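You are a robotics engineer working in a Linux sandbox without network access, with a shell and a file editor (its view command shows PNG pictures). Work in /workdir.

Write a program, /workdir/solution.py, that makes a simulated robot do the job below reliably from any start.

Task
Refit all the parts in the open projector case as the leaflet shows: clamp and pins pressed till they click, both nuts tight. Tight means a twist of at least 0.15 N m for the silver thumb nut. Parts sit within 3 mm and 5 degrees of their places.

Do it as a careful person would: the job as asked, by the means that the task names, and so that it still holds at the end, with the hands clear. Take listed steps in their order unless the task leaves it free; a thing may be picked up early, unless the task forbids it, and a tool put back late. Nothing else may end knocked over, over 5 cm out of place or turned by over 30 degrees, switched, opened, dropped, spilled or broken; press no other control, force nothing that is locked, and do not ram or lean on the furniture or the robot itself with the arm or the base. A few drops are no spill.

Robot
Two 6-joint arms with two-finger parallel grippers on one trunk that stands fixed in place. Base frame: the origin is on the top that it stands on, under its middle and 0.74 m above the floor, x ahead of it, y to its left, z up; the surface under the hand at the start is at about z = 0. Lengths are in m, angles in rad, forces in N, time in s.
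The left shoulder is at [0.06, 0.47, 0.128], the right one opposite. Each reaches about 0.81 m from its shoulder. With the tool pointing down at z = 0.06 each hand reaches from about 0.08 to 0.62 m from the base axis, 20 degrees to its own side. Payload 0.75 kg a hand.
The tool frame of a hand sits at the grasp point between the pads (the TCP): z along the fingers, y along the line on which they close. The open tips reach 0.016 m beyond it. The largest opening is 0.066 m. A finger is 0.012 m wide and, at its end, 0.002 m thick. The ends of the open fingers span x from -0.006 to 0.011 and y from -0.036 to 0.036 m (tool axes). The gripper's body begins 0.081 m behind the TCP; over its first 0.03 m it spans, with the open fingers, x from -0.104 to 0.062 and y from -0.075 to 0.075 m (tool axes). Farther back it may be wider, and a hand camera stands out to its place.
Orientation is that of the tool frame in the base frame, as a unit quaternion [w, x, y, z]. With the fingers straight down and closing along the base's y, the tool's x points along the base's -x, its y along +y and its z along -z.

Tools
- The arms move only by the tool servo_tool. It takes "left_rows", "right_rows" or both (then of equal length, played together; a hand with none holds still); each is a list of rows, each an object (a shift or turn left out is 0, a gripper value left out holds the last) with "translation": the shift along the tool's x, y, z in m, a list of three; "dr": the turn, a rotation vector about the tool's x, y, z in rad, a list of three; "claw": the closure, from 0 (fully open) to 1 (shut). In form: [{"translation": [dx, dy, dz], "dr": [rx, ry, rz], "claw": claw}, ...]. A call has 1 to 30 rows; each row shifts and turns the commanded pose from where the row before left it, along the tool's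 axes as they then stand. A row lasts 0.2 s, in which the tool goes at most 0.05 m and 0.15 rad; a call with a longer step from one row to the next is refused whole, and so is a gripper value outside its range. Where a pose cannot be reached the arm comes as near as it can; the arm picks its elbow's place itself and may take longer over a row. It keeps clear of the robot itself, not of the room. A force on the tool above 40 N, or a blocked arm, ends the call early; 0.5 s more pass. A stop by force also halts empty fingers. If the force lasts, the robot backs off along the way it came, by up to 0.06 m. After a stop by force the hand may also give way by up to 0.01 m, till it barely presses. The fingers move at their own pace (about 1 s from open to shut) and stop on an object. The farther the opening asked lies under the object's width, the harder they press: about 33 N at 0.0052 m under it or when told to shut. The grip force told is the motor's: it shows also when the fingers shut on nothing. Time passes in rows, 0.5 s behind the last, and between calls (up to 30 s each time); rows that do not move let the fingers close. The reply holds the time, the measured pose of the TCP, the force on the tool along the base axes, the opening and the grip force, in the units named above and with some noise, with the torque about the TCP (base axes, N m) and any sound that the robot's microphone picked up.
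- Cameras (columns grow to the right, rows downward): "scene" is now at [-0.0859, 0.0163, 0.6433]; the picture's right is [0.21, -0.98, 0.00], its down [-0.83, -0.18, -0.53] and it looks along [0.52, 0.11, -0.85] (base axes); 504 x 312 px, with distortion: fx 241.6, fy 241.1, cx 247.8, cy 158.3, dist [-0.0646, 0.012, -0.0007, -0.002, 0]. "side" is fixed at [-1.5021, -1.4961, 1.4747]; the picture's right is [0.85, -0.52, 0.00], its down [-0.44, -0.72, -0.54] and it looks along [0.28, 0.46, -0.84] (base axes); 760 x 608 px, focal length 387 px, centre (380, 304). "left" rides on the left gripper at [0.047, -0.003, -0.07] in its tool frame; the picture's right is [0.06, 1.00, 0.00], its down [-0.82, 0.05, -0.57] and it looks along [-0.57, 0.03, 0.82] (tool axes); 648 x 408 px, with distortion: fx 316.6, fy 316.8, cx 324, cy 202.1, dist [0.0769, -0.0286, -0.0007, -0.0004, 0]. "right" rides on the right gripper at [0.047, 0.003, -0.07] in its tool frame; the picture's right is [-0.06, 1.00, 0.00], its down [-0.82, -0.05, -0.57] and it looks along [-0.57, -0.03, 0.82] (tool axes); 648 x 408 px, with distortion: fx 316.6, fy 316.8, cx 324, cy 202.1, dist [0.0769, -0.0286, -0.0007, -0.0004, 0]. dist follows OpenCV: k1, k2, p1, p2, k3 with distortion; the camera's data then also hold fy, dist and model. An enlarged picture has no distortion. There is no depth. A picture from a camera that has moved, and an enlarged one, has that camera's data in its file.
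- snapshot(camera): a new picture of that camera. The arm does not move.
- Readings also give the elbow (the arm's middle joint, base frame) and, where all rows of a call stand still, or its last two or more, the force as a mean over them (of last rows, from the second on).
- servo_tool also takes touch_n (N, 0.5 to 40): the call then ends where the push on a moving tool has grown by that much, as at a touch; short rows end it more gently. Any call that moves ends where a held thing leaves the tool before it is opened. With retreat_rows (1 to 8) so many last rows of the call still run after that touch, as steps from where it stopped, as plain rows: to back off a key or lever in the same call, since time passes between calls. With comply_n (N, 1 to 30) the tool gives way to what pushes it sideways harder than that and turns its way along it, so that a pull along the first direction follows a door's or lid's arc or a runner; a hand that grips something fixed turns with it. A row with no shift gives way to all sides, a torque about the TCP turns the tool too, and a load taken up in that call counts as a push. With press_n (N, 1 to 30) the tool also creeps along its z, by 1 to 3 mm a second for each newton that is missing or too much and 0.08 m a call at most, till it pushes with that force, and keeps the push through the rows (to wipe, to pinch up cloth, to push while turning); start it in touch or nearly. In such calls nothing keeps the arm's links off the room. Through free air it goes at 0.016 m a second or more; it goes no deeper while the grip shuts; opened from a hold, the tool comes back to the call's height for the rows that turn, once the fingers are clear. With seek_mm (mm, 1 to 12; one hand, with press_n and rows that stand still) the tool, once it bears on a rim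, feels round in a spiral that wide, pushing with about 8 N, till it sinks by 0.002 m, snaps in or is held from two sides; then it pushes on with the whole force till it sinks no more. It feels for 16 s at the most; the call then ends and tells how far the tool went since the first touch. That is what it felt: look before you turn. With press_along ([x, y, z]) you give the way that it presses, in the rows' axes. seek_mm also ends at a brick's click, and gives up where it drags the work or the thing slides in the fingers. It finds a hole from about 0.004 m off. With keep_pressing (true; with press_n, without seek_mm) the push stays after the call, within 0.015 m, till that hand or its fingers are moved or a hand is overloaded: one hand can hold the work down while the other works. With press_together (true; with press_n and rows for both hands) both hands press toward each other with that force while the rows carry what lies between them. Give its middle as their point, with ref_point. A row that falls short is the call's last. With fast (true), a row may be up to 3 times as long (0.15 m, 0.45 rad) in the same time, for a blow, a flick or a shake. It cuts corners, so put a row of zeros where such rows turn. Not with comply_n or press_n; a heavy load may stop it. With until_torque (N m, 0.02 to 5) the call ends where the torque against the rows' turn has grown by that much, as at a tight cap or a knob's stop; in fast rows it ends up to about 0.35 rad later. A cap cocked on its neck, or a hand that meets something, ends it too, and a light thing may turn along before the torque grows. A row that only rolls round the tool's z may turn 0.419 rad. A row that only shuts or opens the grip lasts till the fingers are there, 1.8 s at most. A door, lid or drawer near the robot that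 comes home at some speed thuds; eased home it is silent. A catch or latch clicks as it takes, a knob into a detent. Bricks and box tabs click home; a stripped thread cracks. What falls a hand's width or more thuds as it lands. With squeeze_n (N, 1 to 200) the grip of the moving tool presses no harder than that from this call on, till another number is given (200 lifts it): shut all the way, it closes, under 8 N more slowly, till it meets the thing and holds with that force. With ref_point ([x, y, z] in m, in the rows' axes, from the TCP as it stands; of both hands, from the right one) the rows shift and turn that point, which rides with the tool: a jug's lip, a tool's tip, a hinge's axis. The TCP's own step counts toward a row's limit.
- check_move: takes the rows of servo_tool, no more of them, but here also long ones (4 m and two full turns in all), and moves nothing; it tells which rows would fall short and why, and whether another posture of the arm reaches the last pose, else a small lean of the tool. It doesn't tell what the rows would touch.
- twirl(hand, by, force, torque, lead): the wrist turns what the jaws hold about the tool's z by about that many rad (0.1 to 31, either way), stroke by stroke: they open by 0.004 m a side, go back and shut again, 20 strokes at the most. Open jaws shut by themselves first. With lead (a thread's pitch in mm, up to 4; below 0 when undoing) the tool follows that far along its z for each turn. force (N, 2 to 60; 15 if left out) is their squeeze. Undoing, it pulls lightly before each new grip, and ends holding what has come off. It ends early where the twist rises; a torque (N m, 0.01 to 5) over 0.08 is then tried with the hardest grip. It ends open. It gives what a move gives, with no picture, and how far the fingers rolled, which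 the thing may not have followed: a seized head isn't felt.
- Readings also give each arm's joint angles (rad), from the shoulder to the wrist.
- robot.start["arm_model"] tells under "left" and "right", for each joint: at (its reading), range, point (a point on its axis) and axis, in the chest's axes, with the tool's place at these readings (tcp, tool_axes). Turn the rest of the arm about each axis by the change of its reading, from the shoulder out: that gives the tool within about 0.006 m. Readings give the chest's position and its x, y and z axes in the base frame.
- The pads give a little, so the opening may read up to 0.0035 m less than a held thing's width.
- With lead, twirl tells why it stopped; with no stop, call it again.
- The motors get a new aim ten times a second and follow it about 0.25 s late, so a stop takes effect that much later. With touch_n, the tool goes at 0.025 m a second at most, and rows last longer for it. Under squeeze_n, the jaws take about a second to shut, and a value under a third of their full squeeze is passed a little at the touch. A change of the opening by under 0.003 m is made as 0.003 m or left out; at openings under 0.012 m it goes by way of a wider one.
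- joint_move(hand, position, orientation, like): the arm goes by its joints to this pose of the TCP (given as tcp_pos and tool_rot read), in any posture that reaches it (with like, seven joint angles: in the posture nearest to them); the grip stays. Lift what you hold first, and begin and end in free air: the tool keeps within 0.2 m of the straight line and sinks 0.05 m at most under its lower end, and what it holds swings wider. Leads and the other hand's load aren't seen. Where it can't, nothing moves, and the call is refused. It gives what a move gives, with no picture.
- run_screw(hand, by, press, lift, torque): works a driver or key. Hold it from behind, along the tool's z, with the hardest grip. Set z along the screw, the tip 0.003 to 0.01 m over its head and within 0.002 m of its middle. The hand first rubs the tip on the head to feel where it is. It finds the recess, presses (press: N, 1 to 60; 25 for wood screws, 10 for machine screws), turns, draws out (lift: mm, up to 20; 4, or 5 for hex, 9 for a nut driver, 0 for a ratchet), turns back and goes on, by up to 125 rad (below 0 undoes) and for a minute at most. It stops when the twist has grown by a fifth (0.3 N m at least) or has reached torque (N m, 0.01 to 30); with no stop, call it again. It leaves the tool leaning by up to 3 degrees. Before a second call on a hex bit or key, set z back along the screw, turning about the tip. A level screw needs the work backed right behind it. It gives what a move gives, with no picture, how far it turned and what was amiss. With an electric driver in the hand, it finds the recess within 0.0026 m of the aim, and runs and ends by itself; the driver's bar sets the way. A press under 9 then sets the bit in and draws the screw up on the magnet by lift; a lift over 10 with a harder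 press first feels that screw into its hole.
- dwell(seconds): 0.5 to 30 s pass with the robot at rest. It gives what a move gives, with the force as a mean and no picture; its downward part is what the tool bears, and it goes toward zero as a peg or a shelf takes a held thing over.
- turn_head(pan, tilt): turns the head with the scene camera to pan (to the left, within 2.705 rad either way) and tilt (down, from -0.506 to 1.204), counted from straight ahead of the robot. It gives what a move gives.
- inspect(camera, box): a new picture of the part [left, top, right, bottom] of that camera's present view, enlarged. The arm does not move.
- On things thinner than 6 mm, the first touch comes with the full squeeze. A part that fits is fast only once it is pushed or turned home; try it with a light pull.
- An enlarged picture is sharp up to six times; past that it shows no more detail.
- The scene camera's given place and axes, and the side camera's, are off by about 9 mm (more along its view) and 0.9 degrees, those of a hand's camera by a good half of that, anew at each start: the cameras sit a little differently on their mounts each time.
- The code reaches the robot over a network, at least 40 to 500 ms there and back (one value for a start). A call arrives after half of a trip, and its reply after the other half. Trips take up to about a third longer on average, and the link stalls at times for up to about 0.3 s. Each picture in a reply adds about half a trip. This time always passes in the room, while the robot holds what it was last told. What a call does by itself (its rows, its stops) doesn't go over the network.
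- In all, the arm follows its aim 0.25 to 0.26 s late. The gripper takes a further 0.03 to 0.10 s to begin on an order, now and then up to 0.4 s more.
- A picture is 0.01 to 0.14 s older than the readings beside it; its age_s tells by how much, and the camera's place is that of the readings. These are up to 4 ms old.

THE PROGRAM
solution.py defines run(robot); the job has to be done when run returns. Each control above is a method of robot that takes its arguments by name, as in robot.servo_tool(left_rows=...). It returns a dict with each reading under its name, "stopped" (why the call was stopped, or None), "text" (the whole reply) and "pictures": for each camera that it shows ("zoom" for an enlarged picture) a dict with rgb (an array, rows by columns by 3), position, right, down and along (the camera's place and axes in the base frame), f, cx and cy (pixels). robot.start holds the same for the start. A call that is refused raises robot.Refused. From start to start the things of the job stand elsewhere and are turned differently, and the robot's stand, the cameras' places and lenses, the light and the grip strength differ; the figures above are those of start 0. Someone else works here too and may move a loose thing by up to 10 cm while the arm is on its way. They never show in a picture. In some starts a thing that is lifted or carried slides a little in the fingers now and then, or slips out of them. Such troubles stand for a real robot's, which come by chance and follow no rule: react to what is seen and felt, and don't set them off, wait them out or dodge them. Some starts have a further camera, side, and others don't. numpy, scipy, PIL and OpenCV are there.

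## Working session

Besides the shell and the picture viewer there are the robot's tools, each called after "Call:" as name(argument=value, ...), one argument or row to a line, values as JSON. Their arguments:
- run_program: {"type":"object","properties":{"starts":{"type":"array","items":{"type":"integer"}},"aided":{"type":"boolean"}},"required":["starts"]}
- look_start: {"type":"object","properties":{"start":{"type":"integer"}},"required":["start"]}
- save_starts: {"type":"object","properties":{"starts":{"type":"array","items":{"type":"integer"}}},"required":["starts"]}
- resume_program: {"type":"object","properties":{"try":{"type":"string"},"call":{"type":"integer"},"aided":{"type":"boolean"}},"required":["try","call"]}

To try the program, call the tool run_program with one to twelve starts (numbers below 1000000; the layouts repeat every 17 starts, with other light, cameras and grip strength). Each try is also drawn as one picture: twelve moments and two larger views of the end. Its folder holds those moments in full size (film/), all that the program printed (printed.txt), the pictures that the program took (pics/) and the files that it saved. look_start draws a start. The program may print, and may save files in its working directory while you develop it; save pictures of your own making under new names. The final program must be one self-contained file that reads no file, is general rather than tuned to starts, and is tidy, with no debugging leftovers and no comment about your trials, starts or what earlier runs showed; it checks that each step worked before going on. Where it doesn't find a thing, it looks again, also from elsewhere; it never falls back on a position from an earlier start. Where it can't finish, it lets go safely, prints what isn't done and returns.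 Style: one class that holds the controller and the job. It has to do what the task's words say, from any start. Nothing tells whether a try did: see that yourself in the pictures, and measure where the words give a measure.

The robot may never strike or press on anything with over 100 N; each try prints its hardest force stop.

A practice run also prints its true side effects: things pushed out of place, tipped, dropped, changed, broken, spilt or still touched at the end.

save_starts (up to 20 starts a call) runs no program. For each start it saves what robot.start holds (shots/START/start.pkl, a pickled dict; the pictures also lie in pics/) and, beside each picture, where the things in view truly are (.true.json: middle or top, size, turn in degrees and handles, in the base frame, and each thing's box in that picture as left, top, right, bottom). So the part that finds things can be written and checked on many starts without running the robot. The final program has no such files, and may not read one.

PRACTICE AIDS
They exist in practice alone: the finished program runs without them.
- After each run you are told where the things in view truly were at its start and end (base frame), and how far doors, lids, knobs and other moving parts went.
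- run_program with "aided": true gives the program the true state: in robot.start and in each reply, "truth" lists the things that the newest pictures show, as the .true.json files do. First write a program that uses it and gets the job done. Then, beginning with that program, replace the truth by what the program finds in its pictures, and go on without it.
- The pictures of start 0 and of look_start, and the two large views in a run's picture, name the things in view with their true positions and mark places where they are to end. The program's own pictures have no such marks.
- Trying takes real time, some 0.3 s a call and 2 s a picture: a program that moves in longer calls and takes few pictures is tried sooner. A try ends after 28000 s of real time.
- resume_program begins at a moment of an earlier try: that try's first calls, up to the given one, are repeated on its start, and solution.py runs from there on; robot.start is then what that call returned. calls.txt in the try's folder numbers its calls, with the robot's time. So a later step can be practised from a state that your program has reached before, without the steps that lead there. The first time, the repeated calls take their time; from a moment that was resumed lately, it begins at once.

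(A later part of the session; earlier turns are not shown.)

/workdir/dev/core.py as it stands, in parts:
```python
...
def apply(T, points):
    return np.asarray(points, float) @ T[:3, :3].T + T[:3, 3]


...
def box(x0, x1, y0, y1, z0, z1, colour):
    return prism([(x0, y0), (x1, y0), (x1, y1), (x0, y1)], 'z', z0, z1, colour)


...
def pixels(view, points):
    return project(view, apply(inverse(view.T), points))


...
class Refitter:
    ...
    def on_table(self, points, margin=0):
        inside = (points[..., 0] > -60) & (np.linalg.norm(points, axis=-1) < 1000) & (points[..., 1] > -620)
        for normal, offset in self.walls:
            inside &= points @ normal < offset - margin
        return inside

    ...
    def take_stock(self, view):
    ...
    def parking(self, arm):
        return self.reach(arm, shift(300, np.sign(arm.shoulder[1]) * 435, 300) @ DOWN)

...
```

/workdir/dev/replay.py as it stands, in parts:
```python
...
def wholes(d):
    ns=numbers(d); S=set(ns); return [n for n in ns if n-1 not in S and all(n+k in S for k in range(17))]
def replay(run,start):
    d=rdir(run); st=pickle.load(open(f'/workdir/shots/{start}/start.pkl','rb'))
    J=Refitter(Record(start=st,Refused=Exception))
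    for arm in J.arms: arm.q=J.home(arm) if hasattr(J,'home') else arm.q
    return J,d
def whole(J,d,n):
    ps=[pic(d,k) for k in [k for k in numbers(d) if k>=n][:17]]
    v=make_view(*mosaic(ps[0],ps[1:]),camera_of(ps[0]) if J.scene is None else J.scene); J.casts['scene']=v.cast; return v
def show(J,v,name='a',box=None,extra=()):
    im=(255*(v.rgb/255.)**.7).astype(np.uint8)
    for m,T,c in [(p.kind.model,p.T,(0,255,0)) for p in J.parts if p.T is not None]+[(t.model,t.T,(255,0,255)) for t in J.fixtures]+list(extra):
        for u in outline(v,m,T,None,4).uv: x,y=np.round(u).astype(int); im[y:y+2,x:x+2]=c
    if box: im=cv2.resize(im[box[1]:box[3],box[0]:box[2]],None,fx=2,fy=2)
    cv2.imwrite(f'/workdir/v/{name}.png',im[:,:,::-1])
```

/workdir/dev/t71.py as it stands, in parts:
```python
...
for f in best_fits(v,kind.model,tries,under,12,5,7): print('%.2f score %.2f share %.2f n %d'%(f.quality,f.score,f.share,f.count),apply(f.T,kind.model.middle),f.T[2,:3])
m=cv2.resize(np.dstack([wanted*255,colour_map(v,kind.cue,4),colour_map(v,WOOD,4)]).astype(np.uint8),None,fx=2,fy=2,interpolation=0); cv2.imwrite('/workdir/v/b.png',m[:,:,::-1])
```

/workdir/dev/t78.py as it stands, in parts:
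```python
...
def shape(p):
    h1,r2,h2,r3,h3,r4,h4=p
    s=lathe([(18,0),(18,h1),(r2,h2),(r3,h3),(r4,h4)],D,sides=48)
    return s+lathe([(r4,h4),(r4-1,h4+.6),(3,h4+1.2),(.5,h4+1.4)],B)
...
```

View /workdir/v/e44.png

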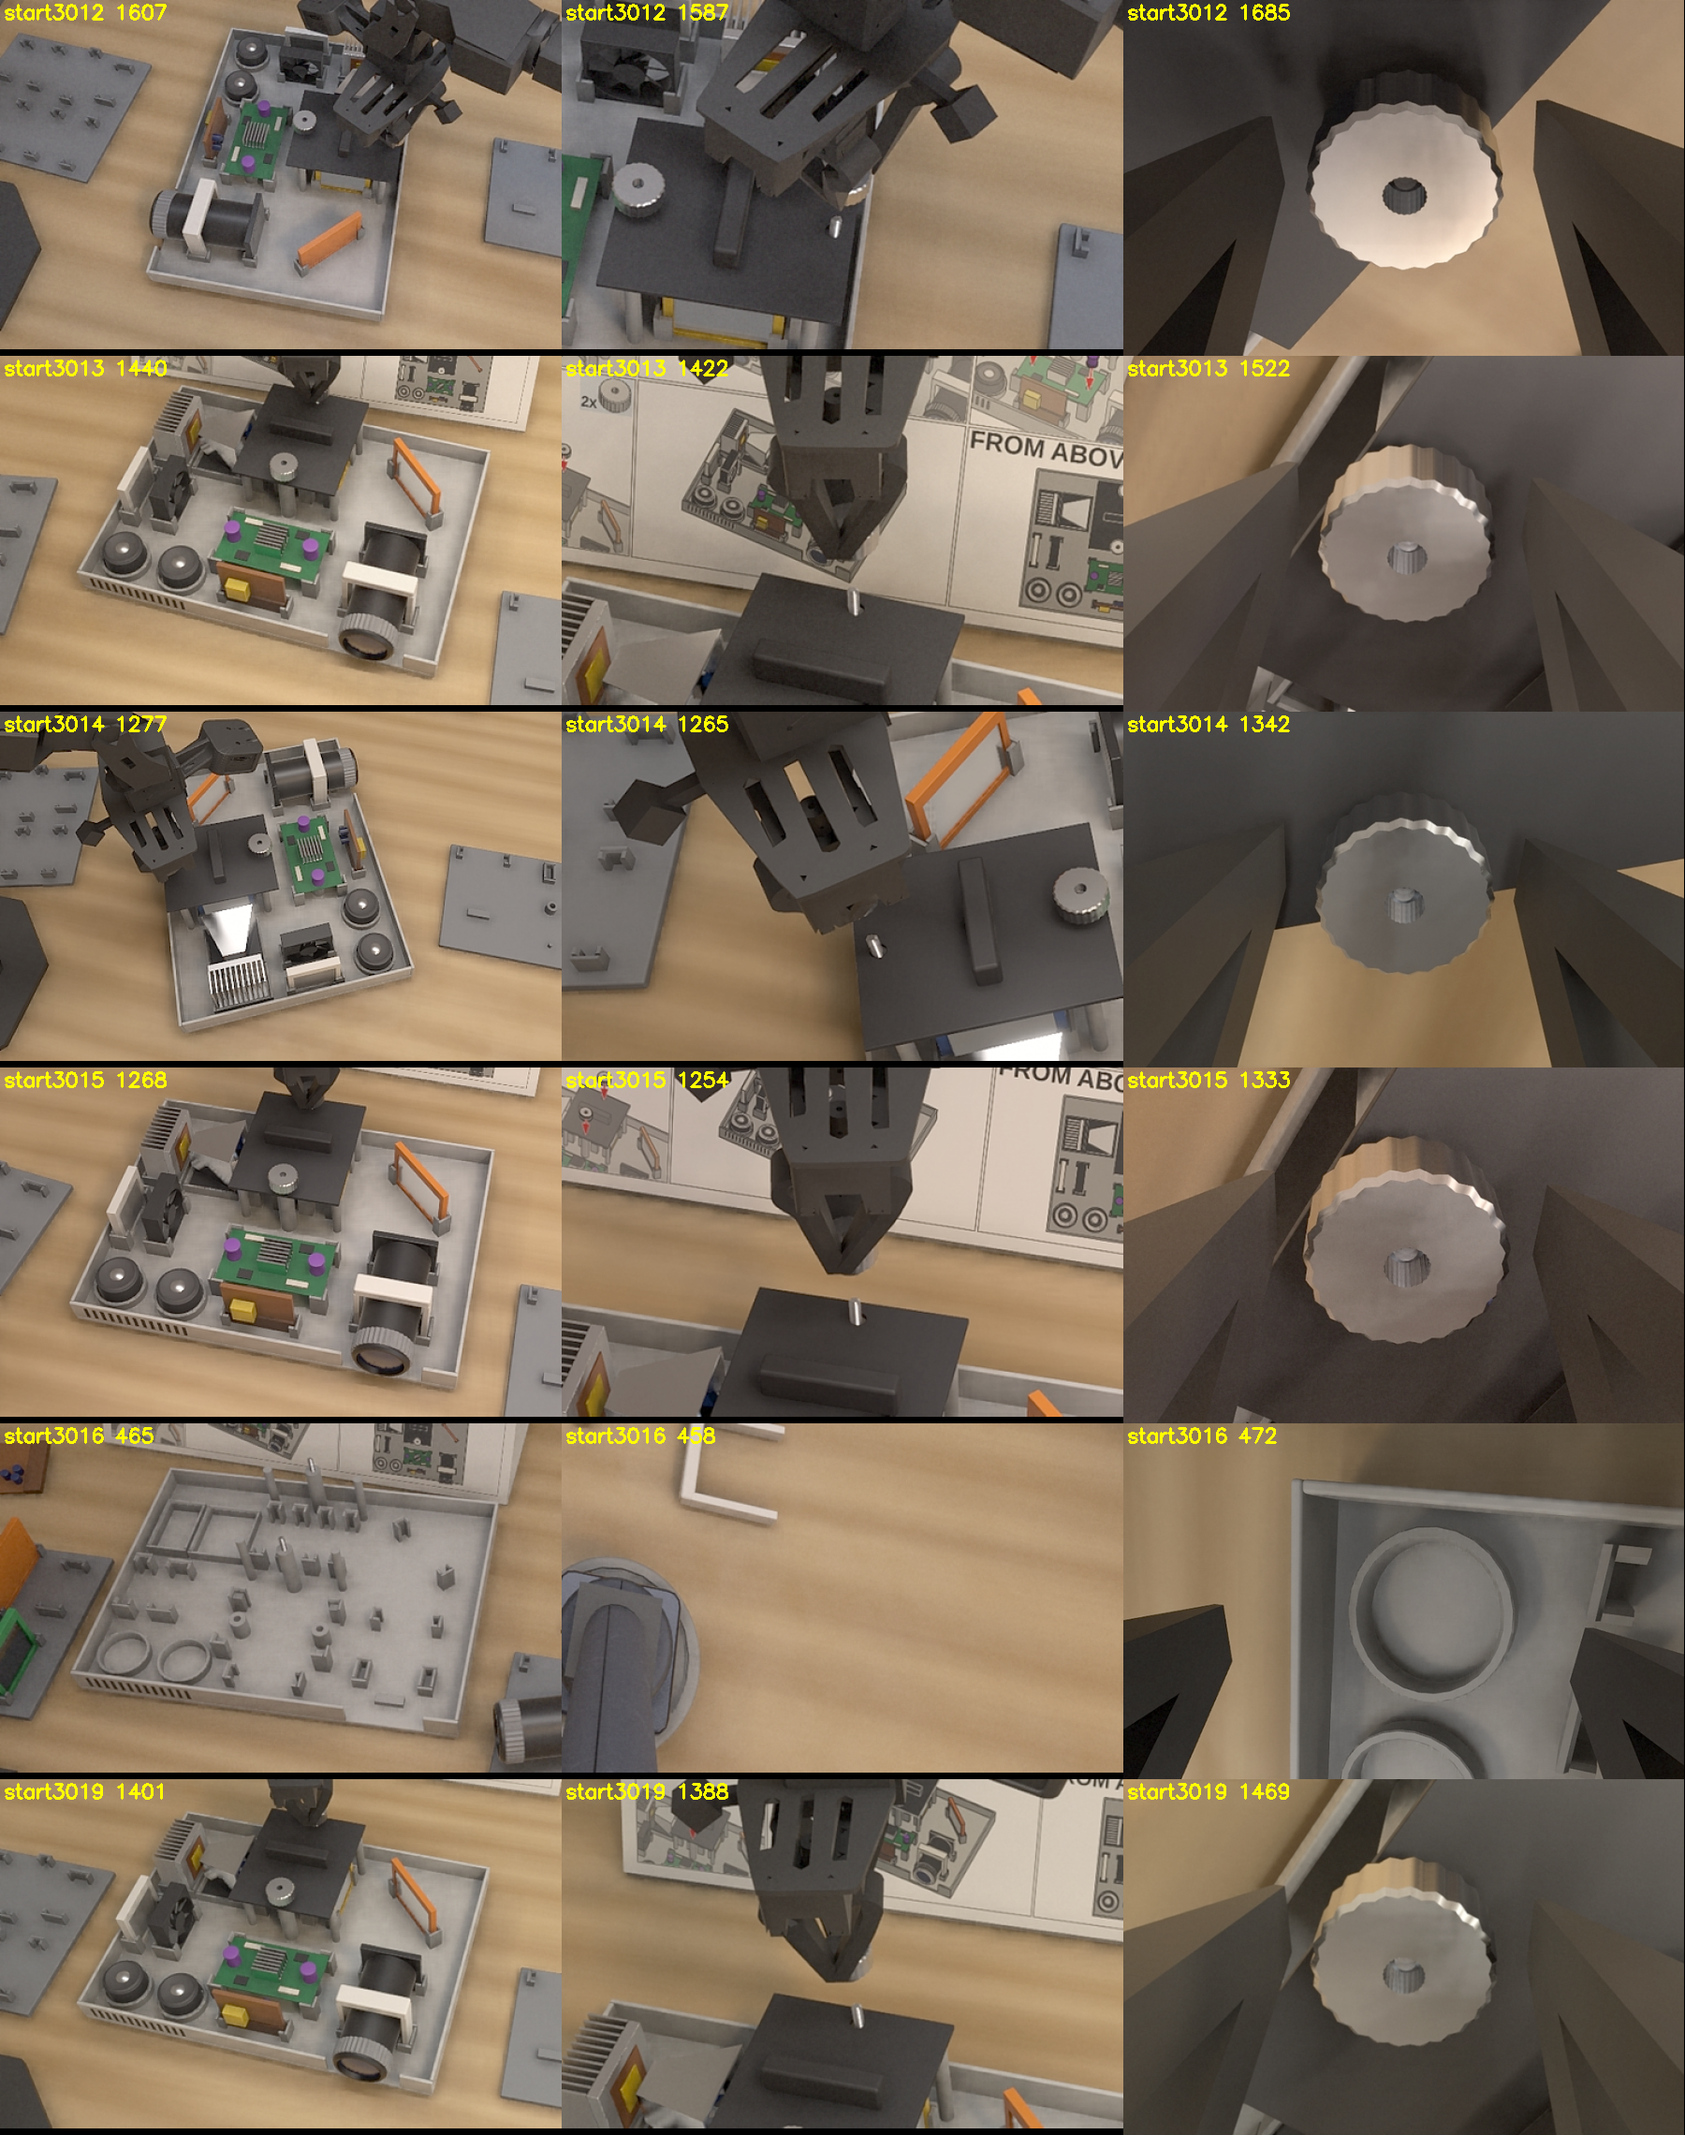

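View /workdir/v/e42.png

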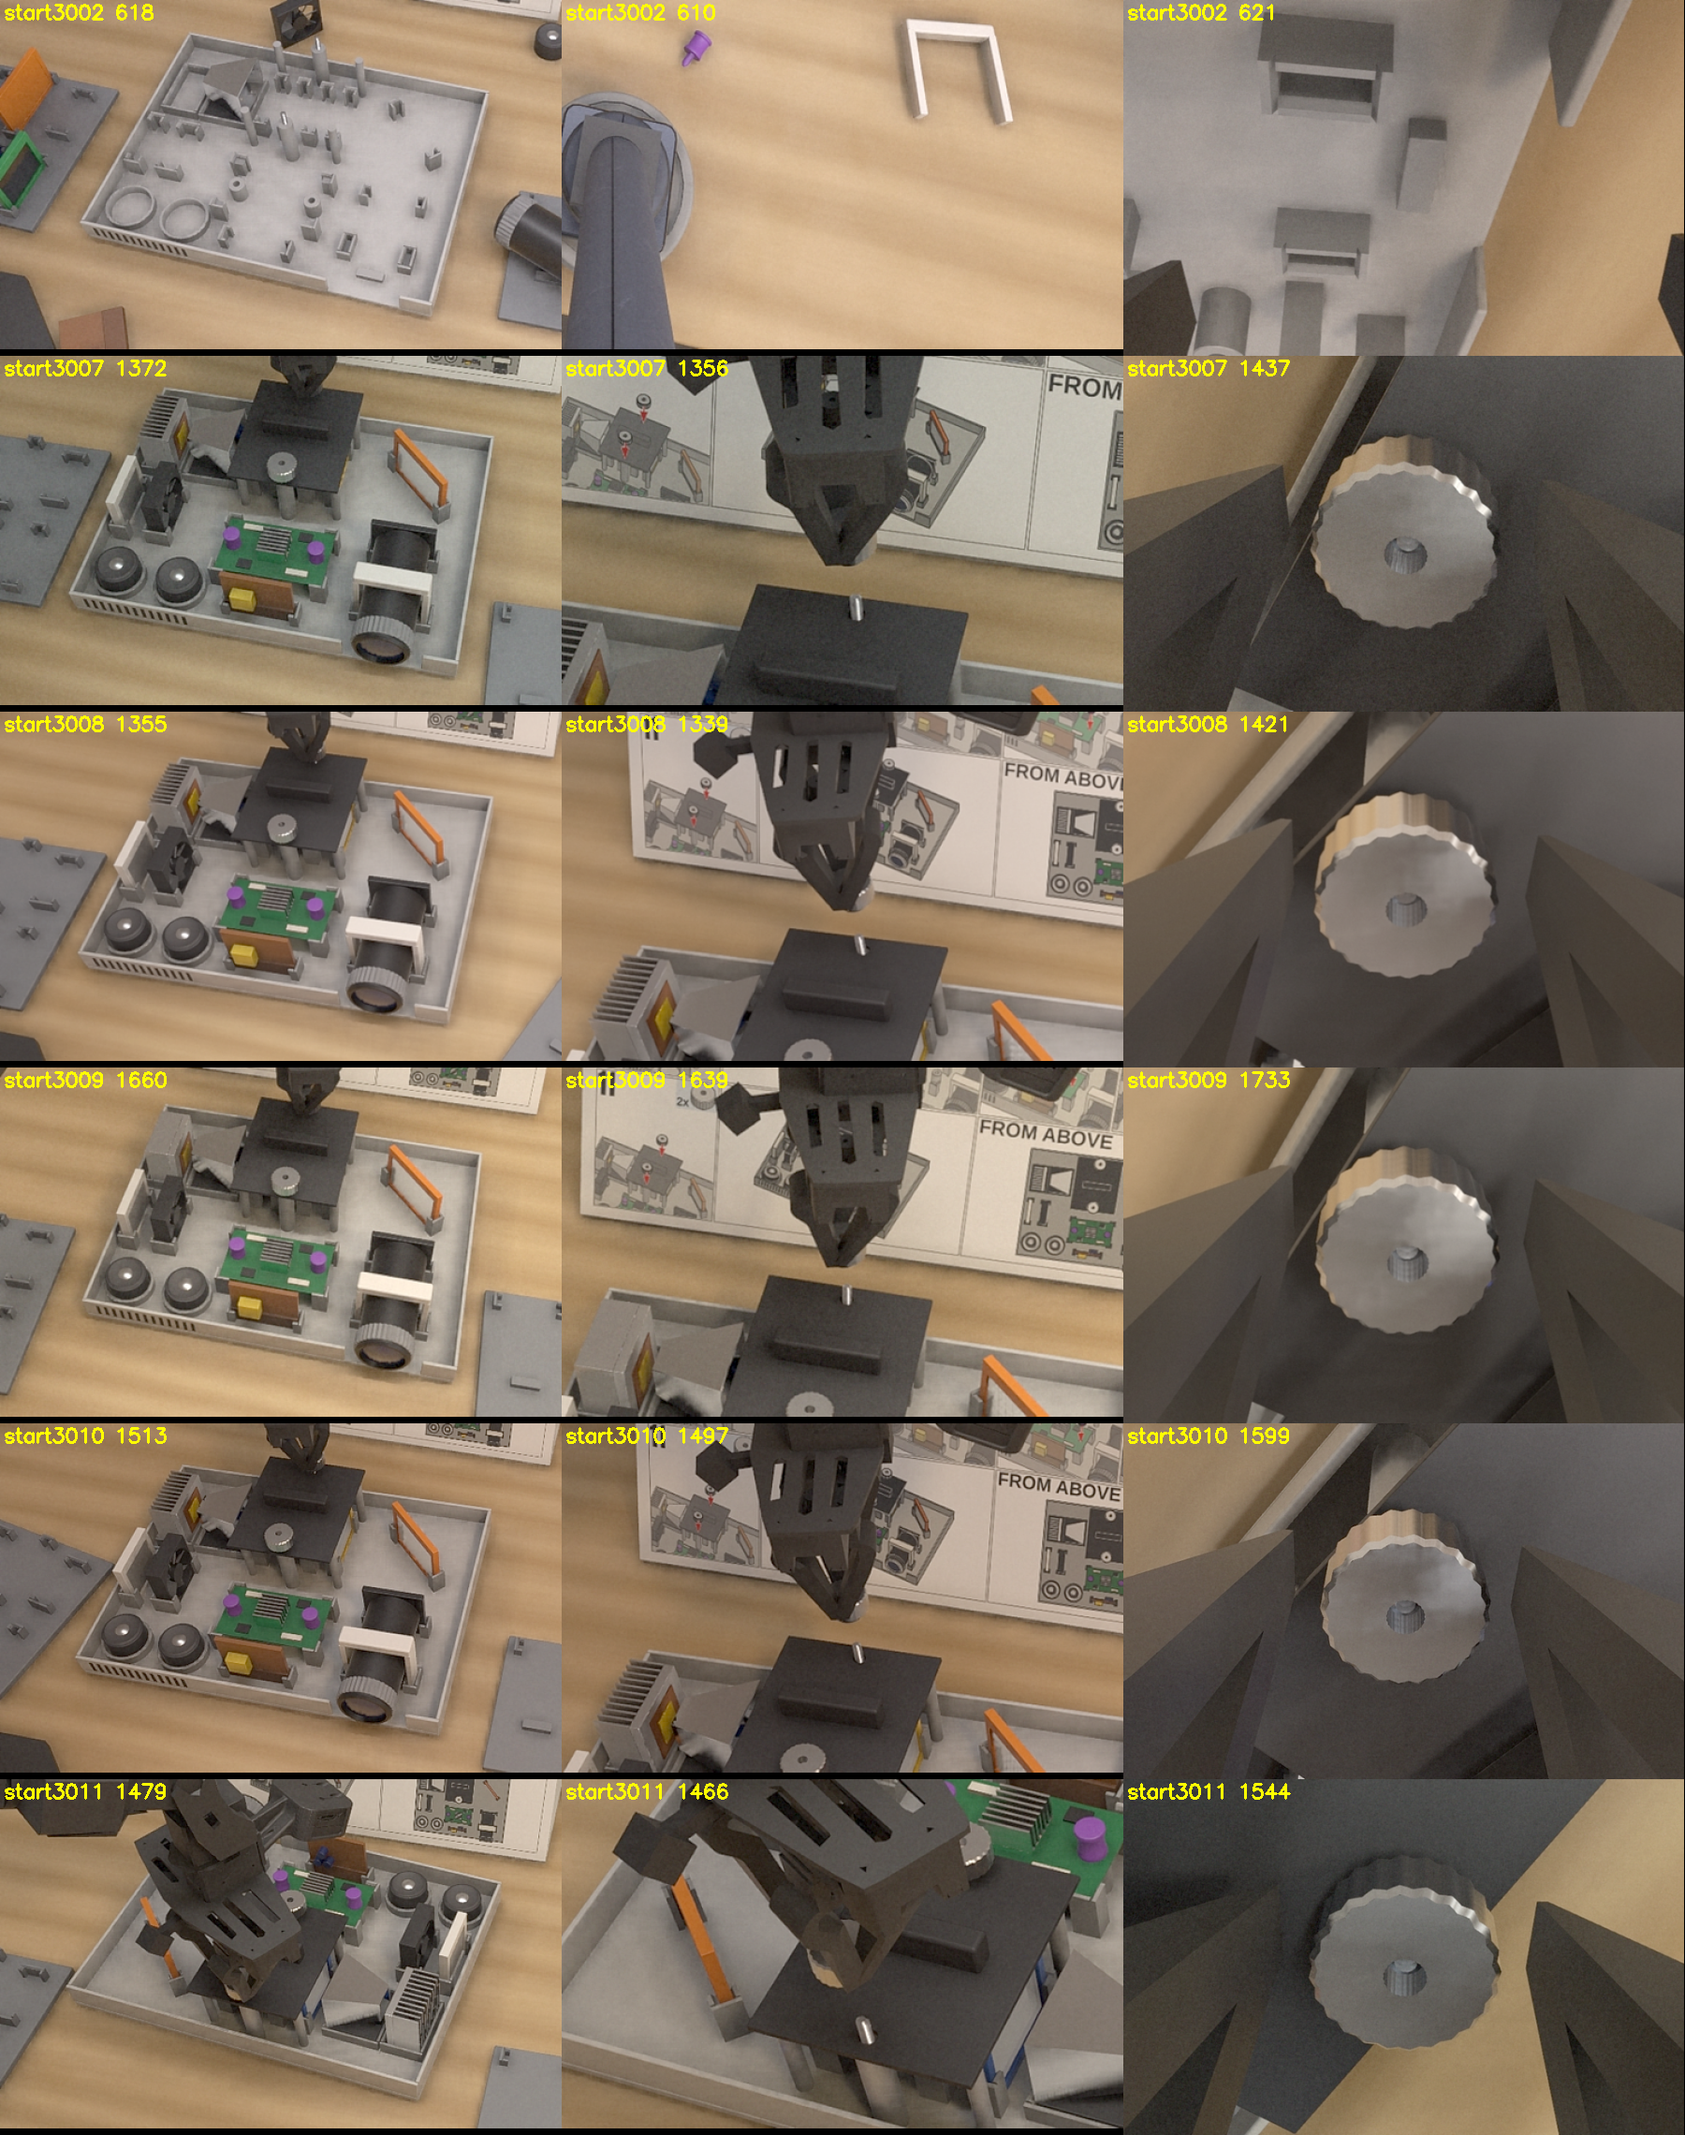

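```bash
cd /workdir/dev; export OMP_NUM_THREADS=1 OPENBLAS_NUM_THREADS=1
python - <<'E'
import cv2,numpy as np
def g(f,box,s=600):
    im=cv2.imread(f); h,w=im.shape[:2]
    im=im[int(box[1]*h):int(box[3]*h),int(box[0]*w):int(box[2]*w)]
    im=(255*(im/255.)**0.65).astype(np.uint8); return cv2.resize(im,(s,s),interpolation=cv2.INTER_CUBIC)
a=g('../runs/042_start3009/pics/1660_zoom.png',(0.18,0.08,0.48,0.52)); b=g('../runs/042_start3010/pics/1513_zoom.png',(0.18,0.05,0.48,0.5))
c=g('../runs/042_start3009/pics/1639_zoom.png',(0,0.5,0.35,1)); d=g('../runs/042_start3010/pics/1497_zoom.png',(0,0.5,0.35,1))
cv2.imwrite('../v/a.png',np.vstack([np.hstack([a,b]),np.hstack([c,d])]))
E
cat ../runs/042_start3009/printed.txt; grep -n -i "lamp" parts.py
```

```text
Trouble: the left arm was stopped: stopped in row 30 (left hand): the held thing left the tool; the commanded pose is now the measured one.
Trouble: the lamp block does not go in.
Trouble: the lamp block is not where it was.
Trouble: the first speaker is not where it was.
All parts are fitted. The clamp and the pins have clicked; the nuts bore 0.26 and 0.26 N m.
93:    lamp = kind_of(lamp_shape(), 0, SIDES, [((0, 0, 34), Y, 52, 5, 0), ((0, 0, 16), Y, 52, 5, 1),
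98:    clamp = kind_of(clamp_shape(), 0, (Y, -Z, Z, X), [((x, 0, 57), Y, 16, 3, abs(x) / 15) for x in (0, -16, 16)]
119:    clamp.fixing, sieve.fixing, pin.fixing, nut.fixing = 'click', 'friction', 'click', 'thread'
120:    parts = [('funnel', funnel, -87, 55, 0, 0), ('lamp block', lamp, -133, 55, 0, 0),
124:             ('mirror', mirror, 100, 55, 0, 45), ('clamp', clamp, 100, -75, 0, 0), ('fan', fan, -112, -18, 0, 0),
```

View /workdir/v/a.png

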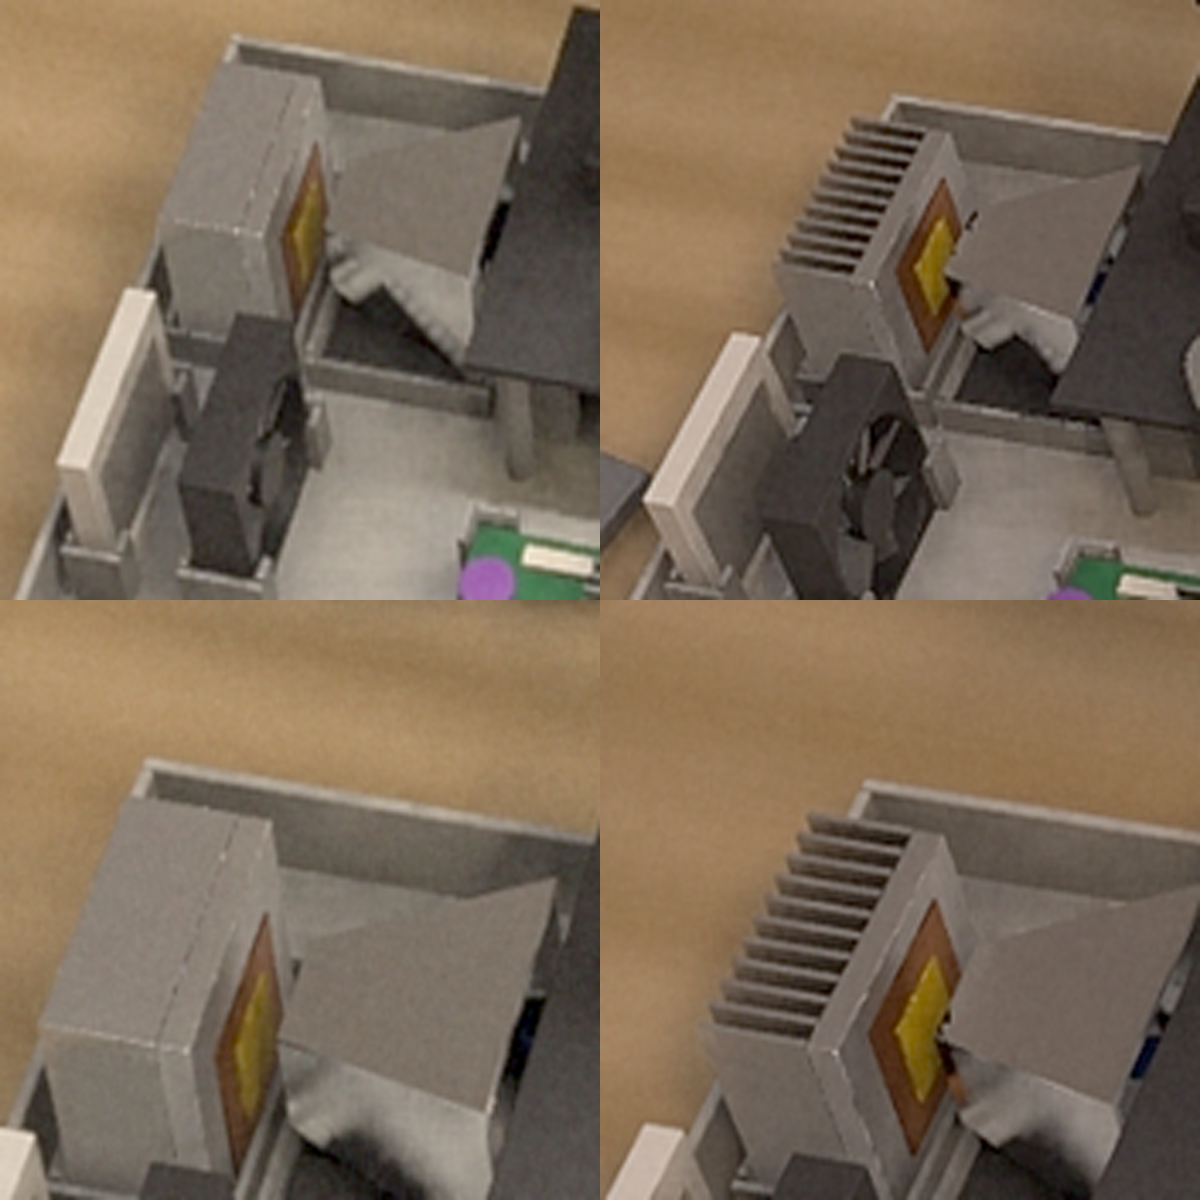

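View /workdir/runs/042_start3009/film.png

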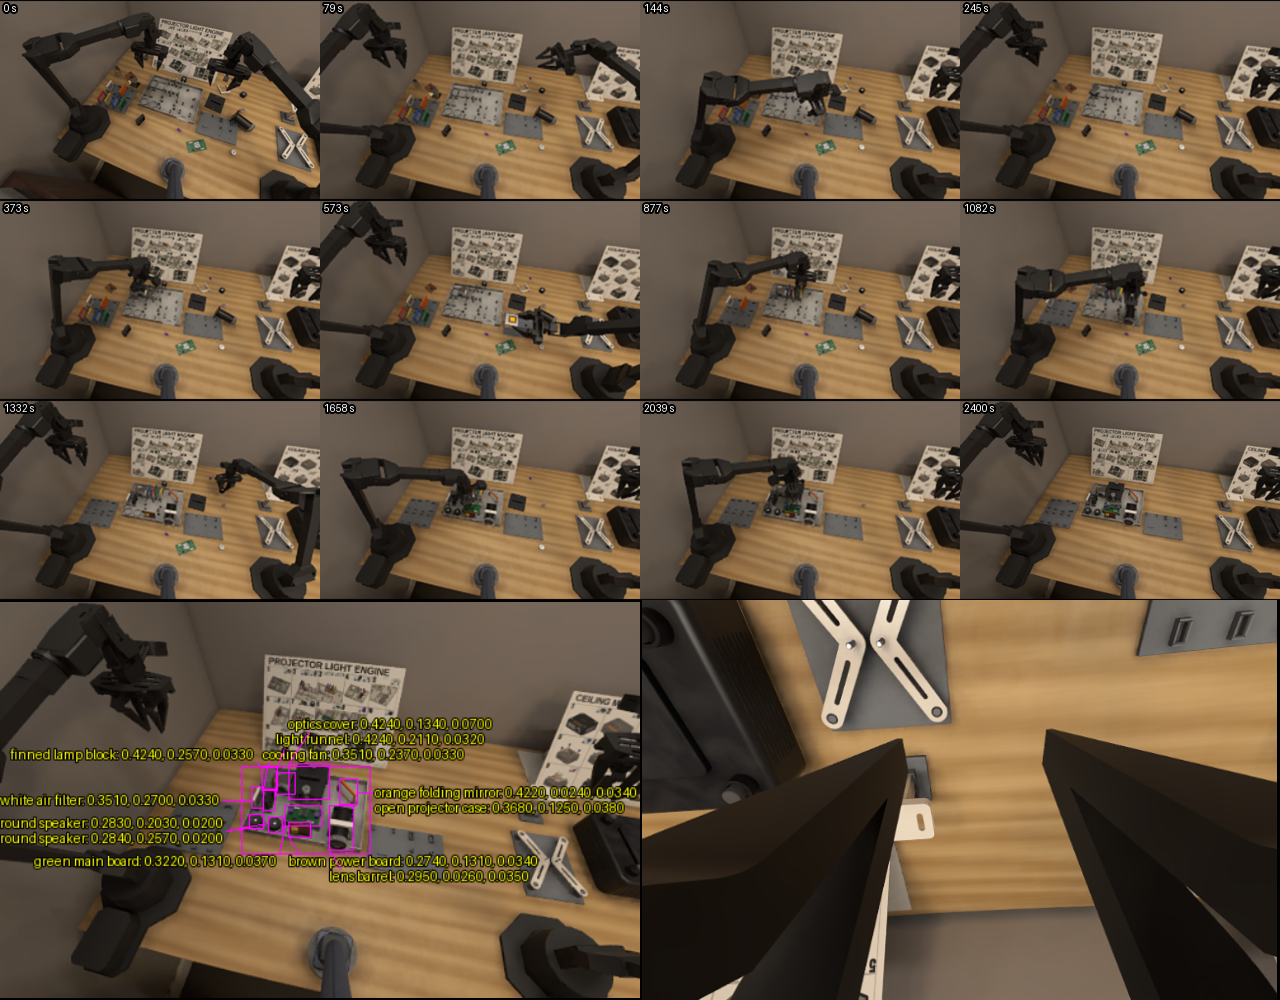

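```bash
cd /workdir/dev; export OMP_NUM_THREADS=1 OPENBLAS_NUM_THREADS=1
for d in ../runs/044_*; do echo $d $(ls -tr --time-style=+%T -l $d/pics | sed -n '2p;$p' | awk '{print $6}') $(stat -c %y $d/film.png | cut -c12-19); done
cat > t83.py <<'E'
from replay import *
J,d=replay('044_start3016',7)
for arm in J.arms: arm.q=J.parking(arm)
print(wholes(d)); t=time.time()
v=whole(J,d,wholes(d)[0]); J.take_stock(v); print('%.0fs'%(time.time()-t))
for p in J.parts: print(p.name,None if p.T is None else (apply(p.T,p.kind.model.middle).round(),round(p.quality,2)))
print(J.on_table(np.array([603.,665,24])), pixels(v,np.array([[603.,665,24]])), v.size)
show(J,v,'b')
im=cv2.imread('/workdir/v/b.png'); s=1600/im.shape[1]; cv2.imwrite('/workdir/v/b.png',cv2.resize(im,None,fx=s,fy=s,interpolation=cv2.INTER_AREA))
E
timeout 150 python t83.py; grep -n "def lamp_shape" -A12 parts.py
```

```text
../runs/044_start3012 00:00:00 00:00:00 00:00:00
../runs/044_start3013 00:00:00 00:00:00 00:00:00
../runs/044_start3014 00:00:00 00:00:00 00:00:00
../runs/044_start3015 00:00:00 00:00:00 00:00:00
../runs/044_start3016 00:00:00 00:00:00 00:00:00
../runs/044_start3019 00:00:00 00:00:00 00:00:00
[231, 259, 296, 341, 373, 405, 443]
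38s
funnel (array([588., 669.,  24.]), np.float64(0.62))
lamp block (array([129., 626.,  25.]), np.float64(0.51))
blue lens (array([232., 514.,  34.]), np.float64(0.59))
red glass (array([228., 601.,  34.]), np.float64(0.6))
green panel (array([233., 470.,  34.]), np.float64(0.51))
yellow lens (array([230., 557.,  34.]), np.float64(0.58))
lens barrel (array([256.,  15.,  35.]), np.float64(0.69))
mirror (array([319., 518.,  32.]), np.float64(0.7))
clamp (array([118., -63.,   8.]), np.float64(0.88))
fan (array([584., 581.,  25.]), np.float64(0.53))
filter (array([315., 604.,  33.]), np.float64(0.57))
power board (array([451., 587.,  11.]), np.float64(0.78))
first speaker (array([ 456., -133.,   12.]), np.float64(0.64))
second speaker (array([ 601., -110.,   12.]), np.float64(0.62))
main board (array([638.,  16.,   9.]), np.float64(0.59))
first pin (array([128., 105.,   7.]), np.float64(0.69))
second pin (array([ 253., -179.,    7.]), np.float64(0.63))
cover (array([422., -16.,   9.]), np.float64(0.7))
first nut (array([139.,  40.,   8.]), np.float64(0.74))
second nut (array([ 398., -116.,    8.]), np.float64(0.63))
True [[543.1 391.4]] [2000 1242]
```

View /workdir/v/b.png

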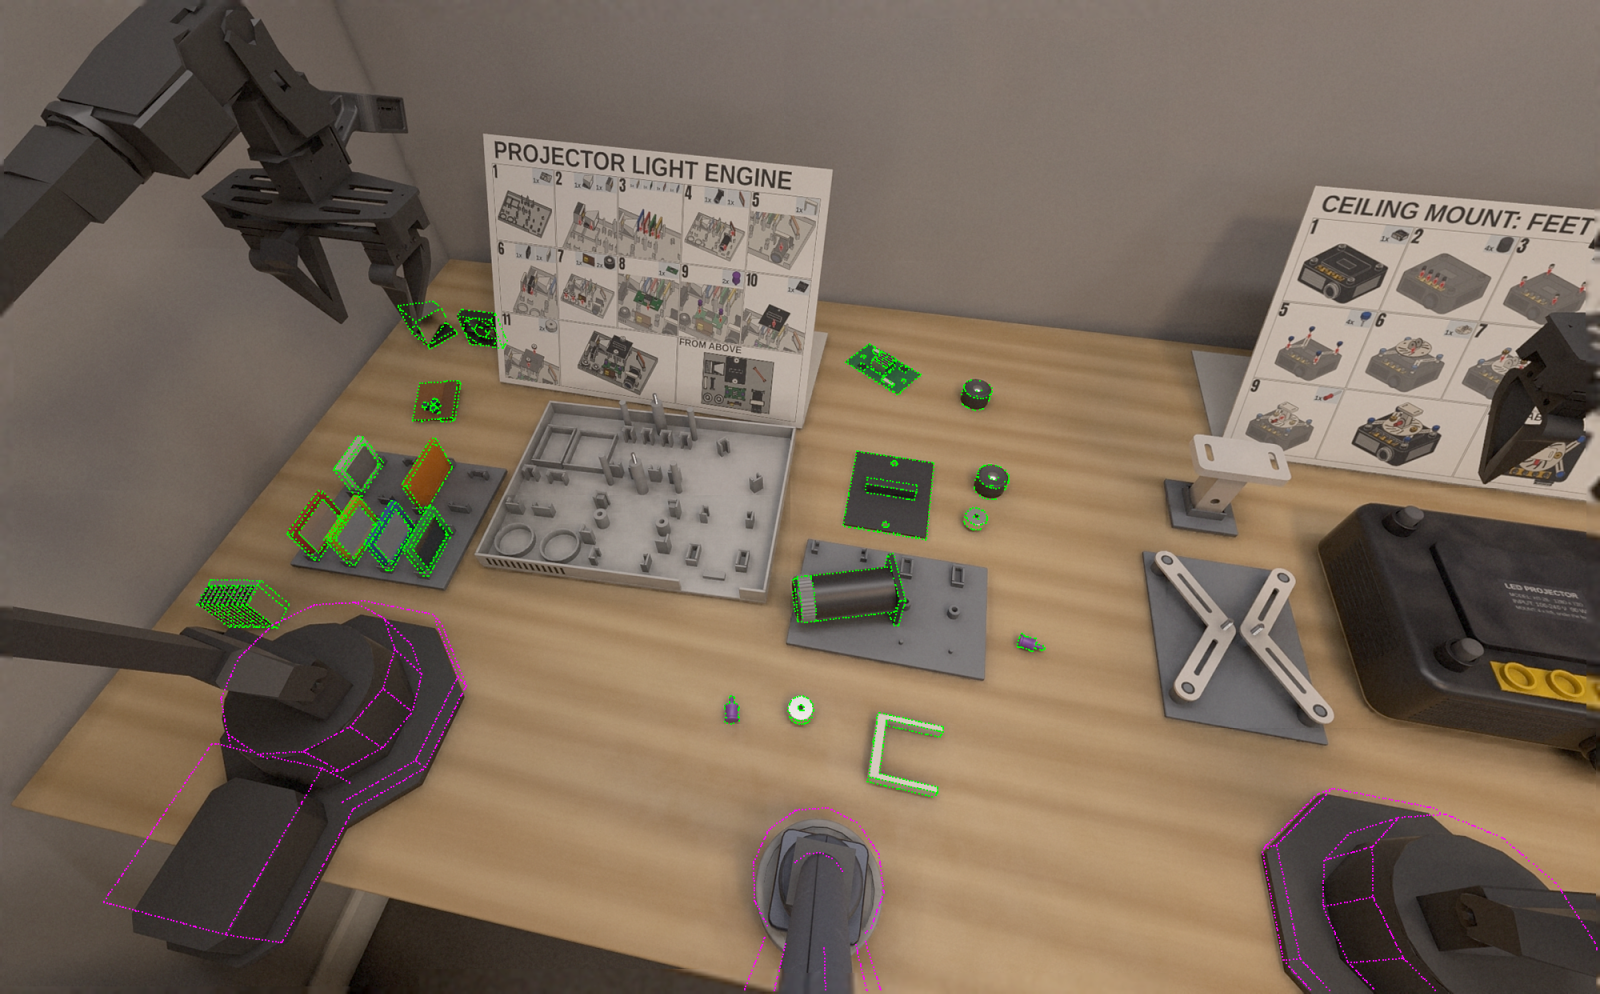

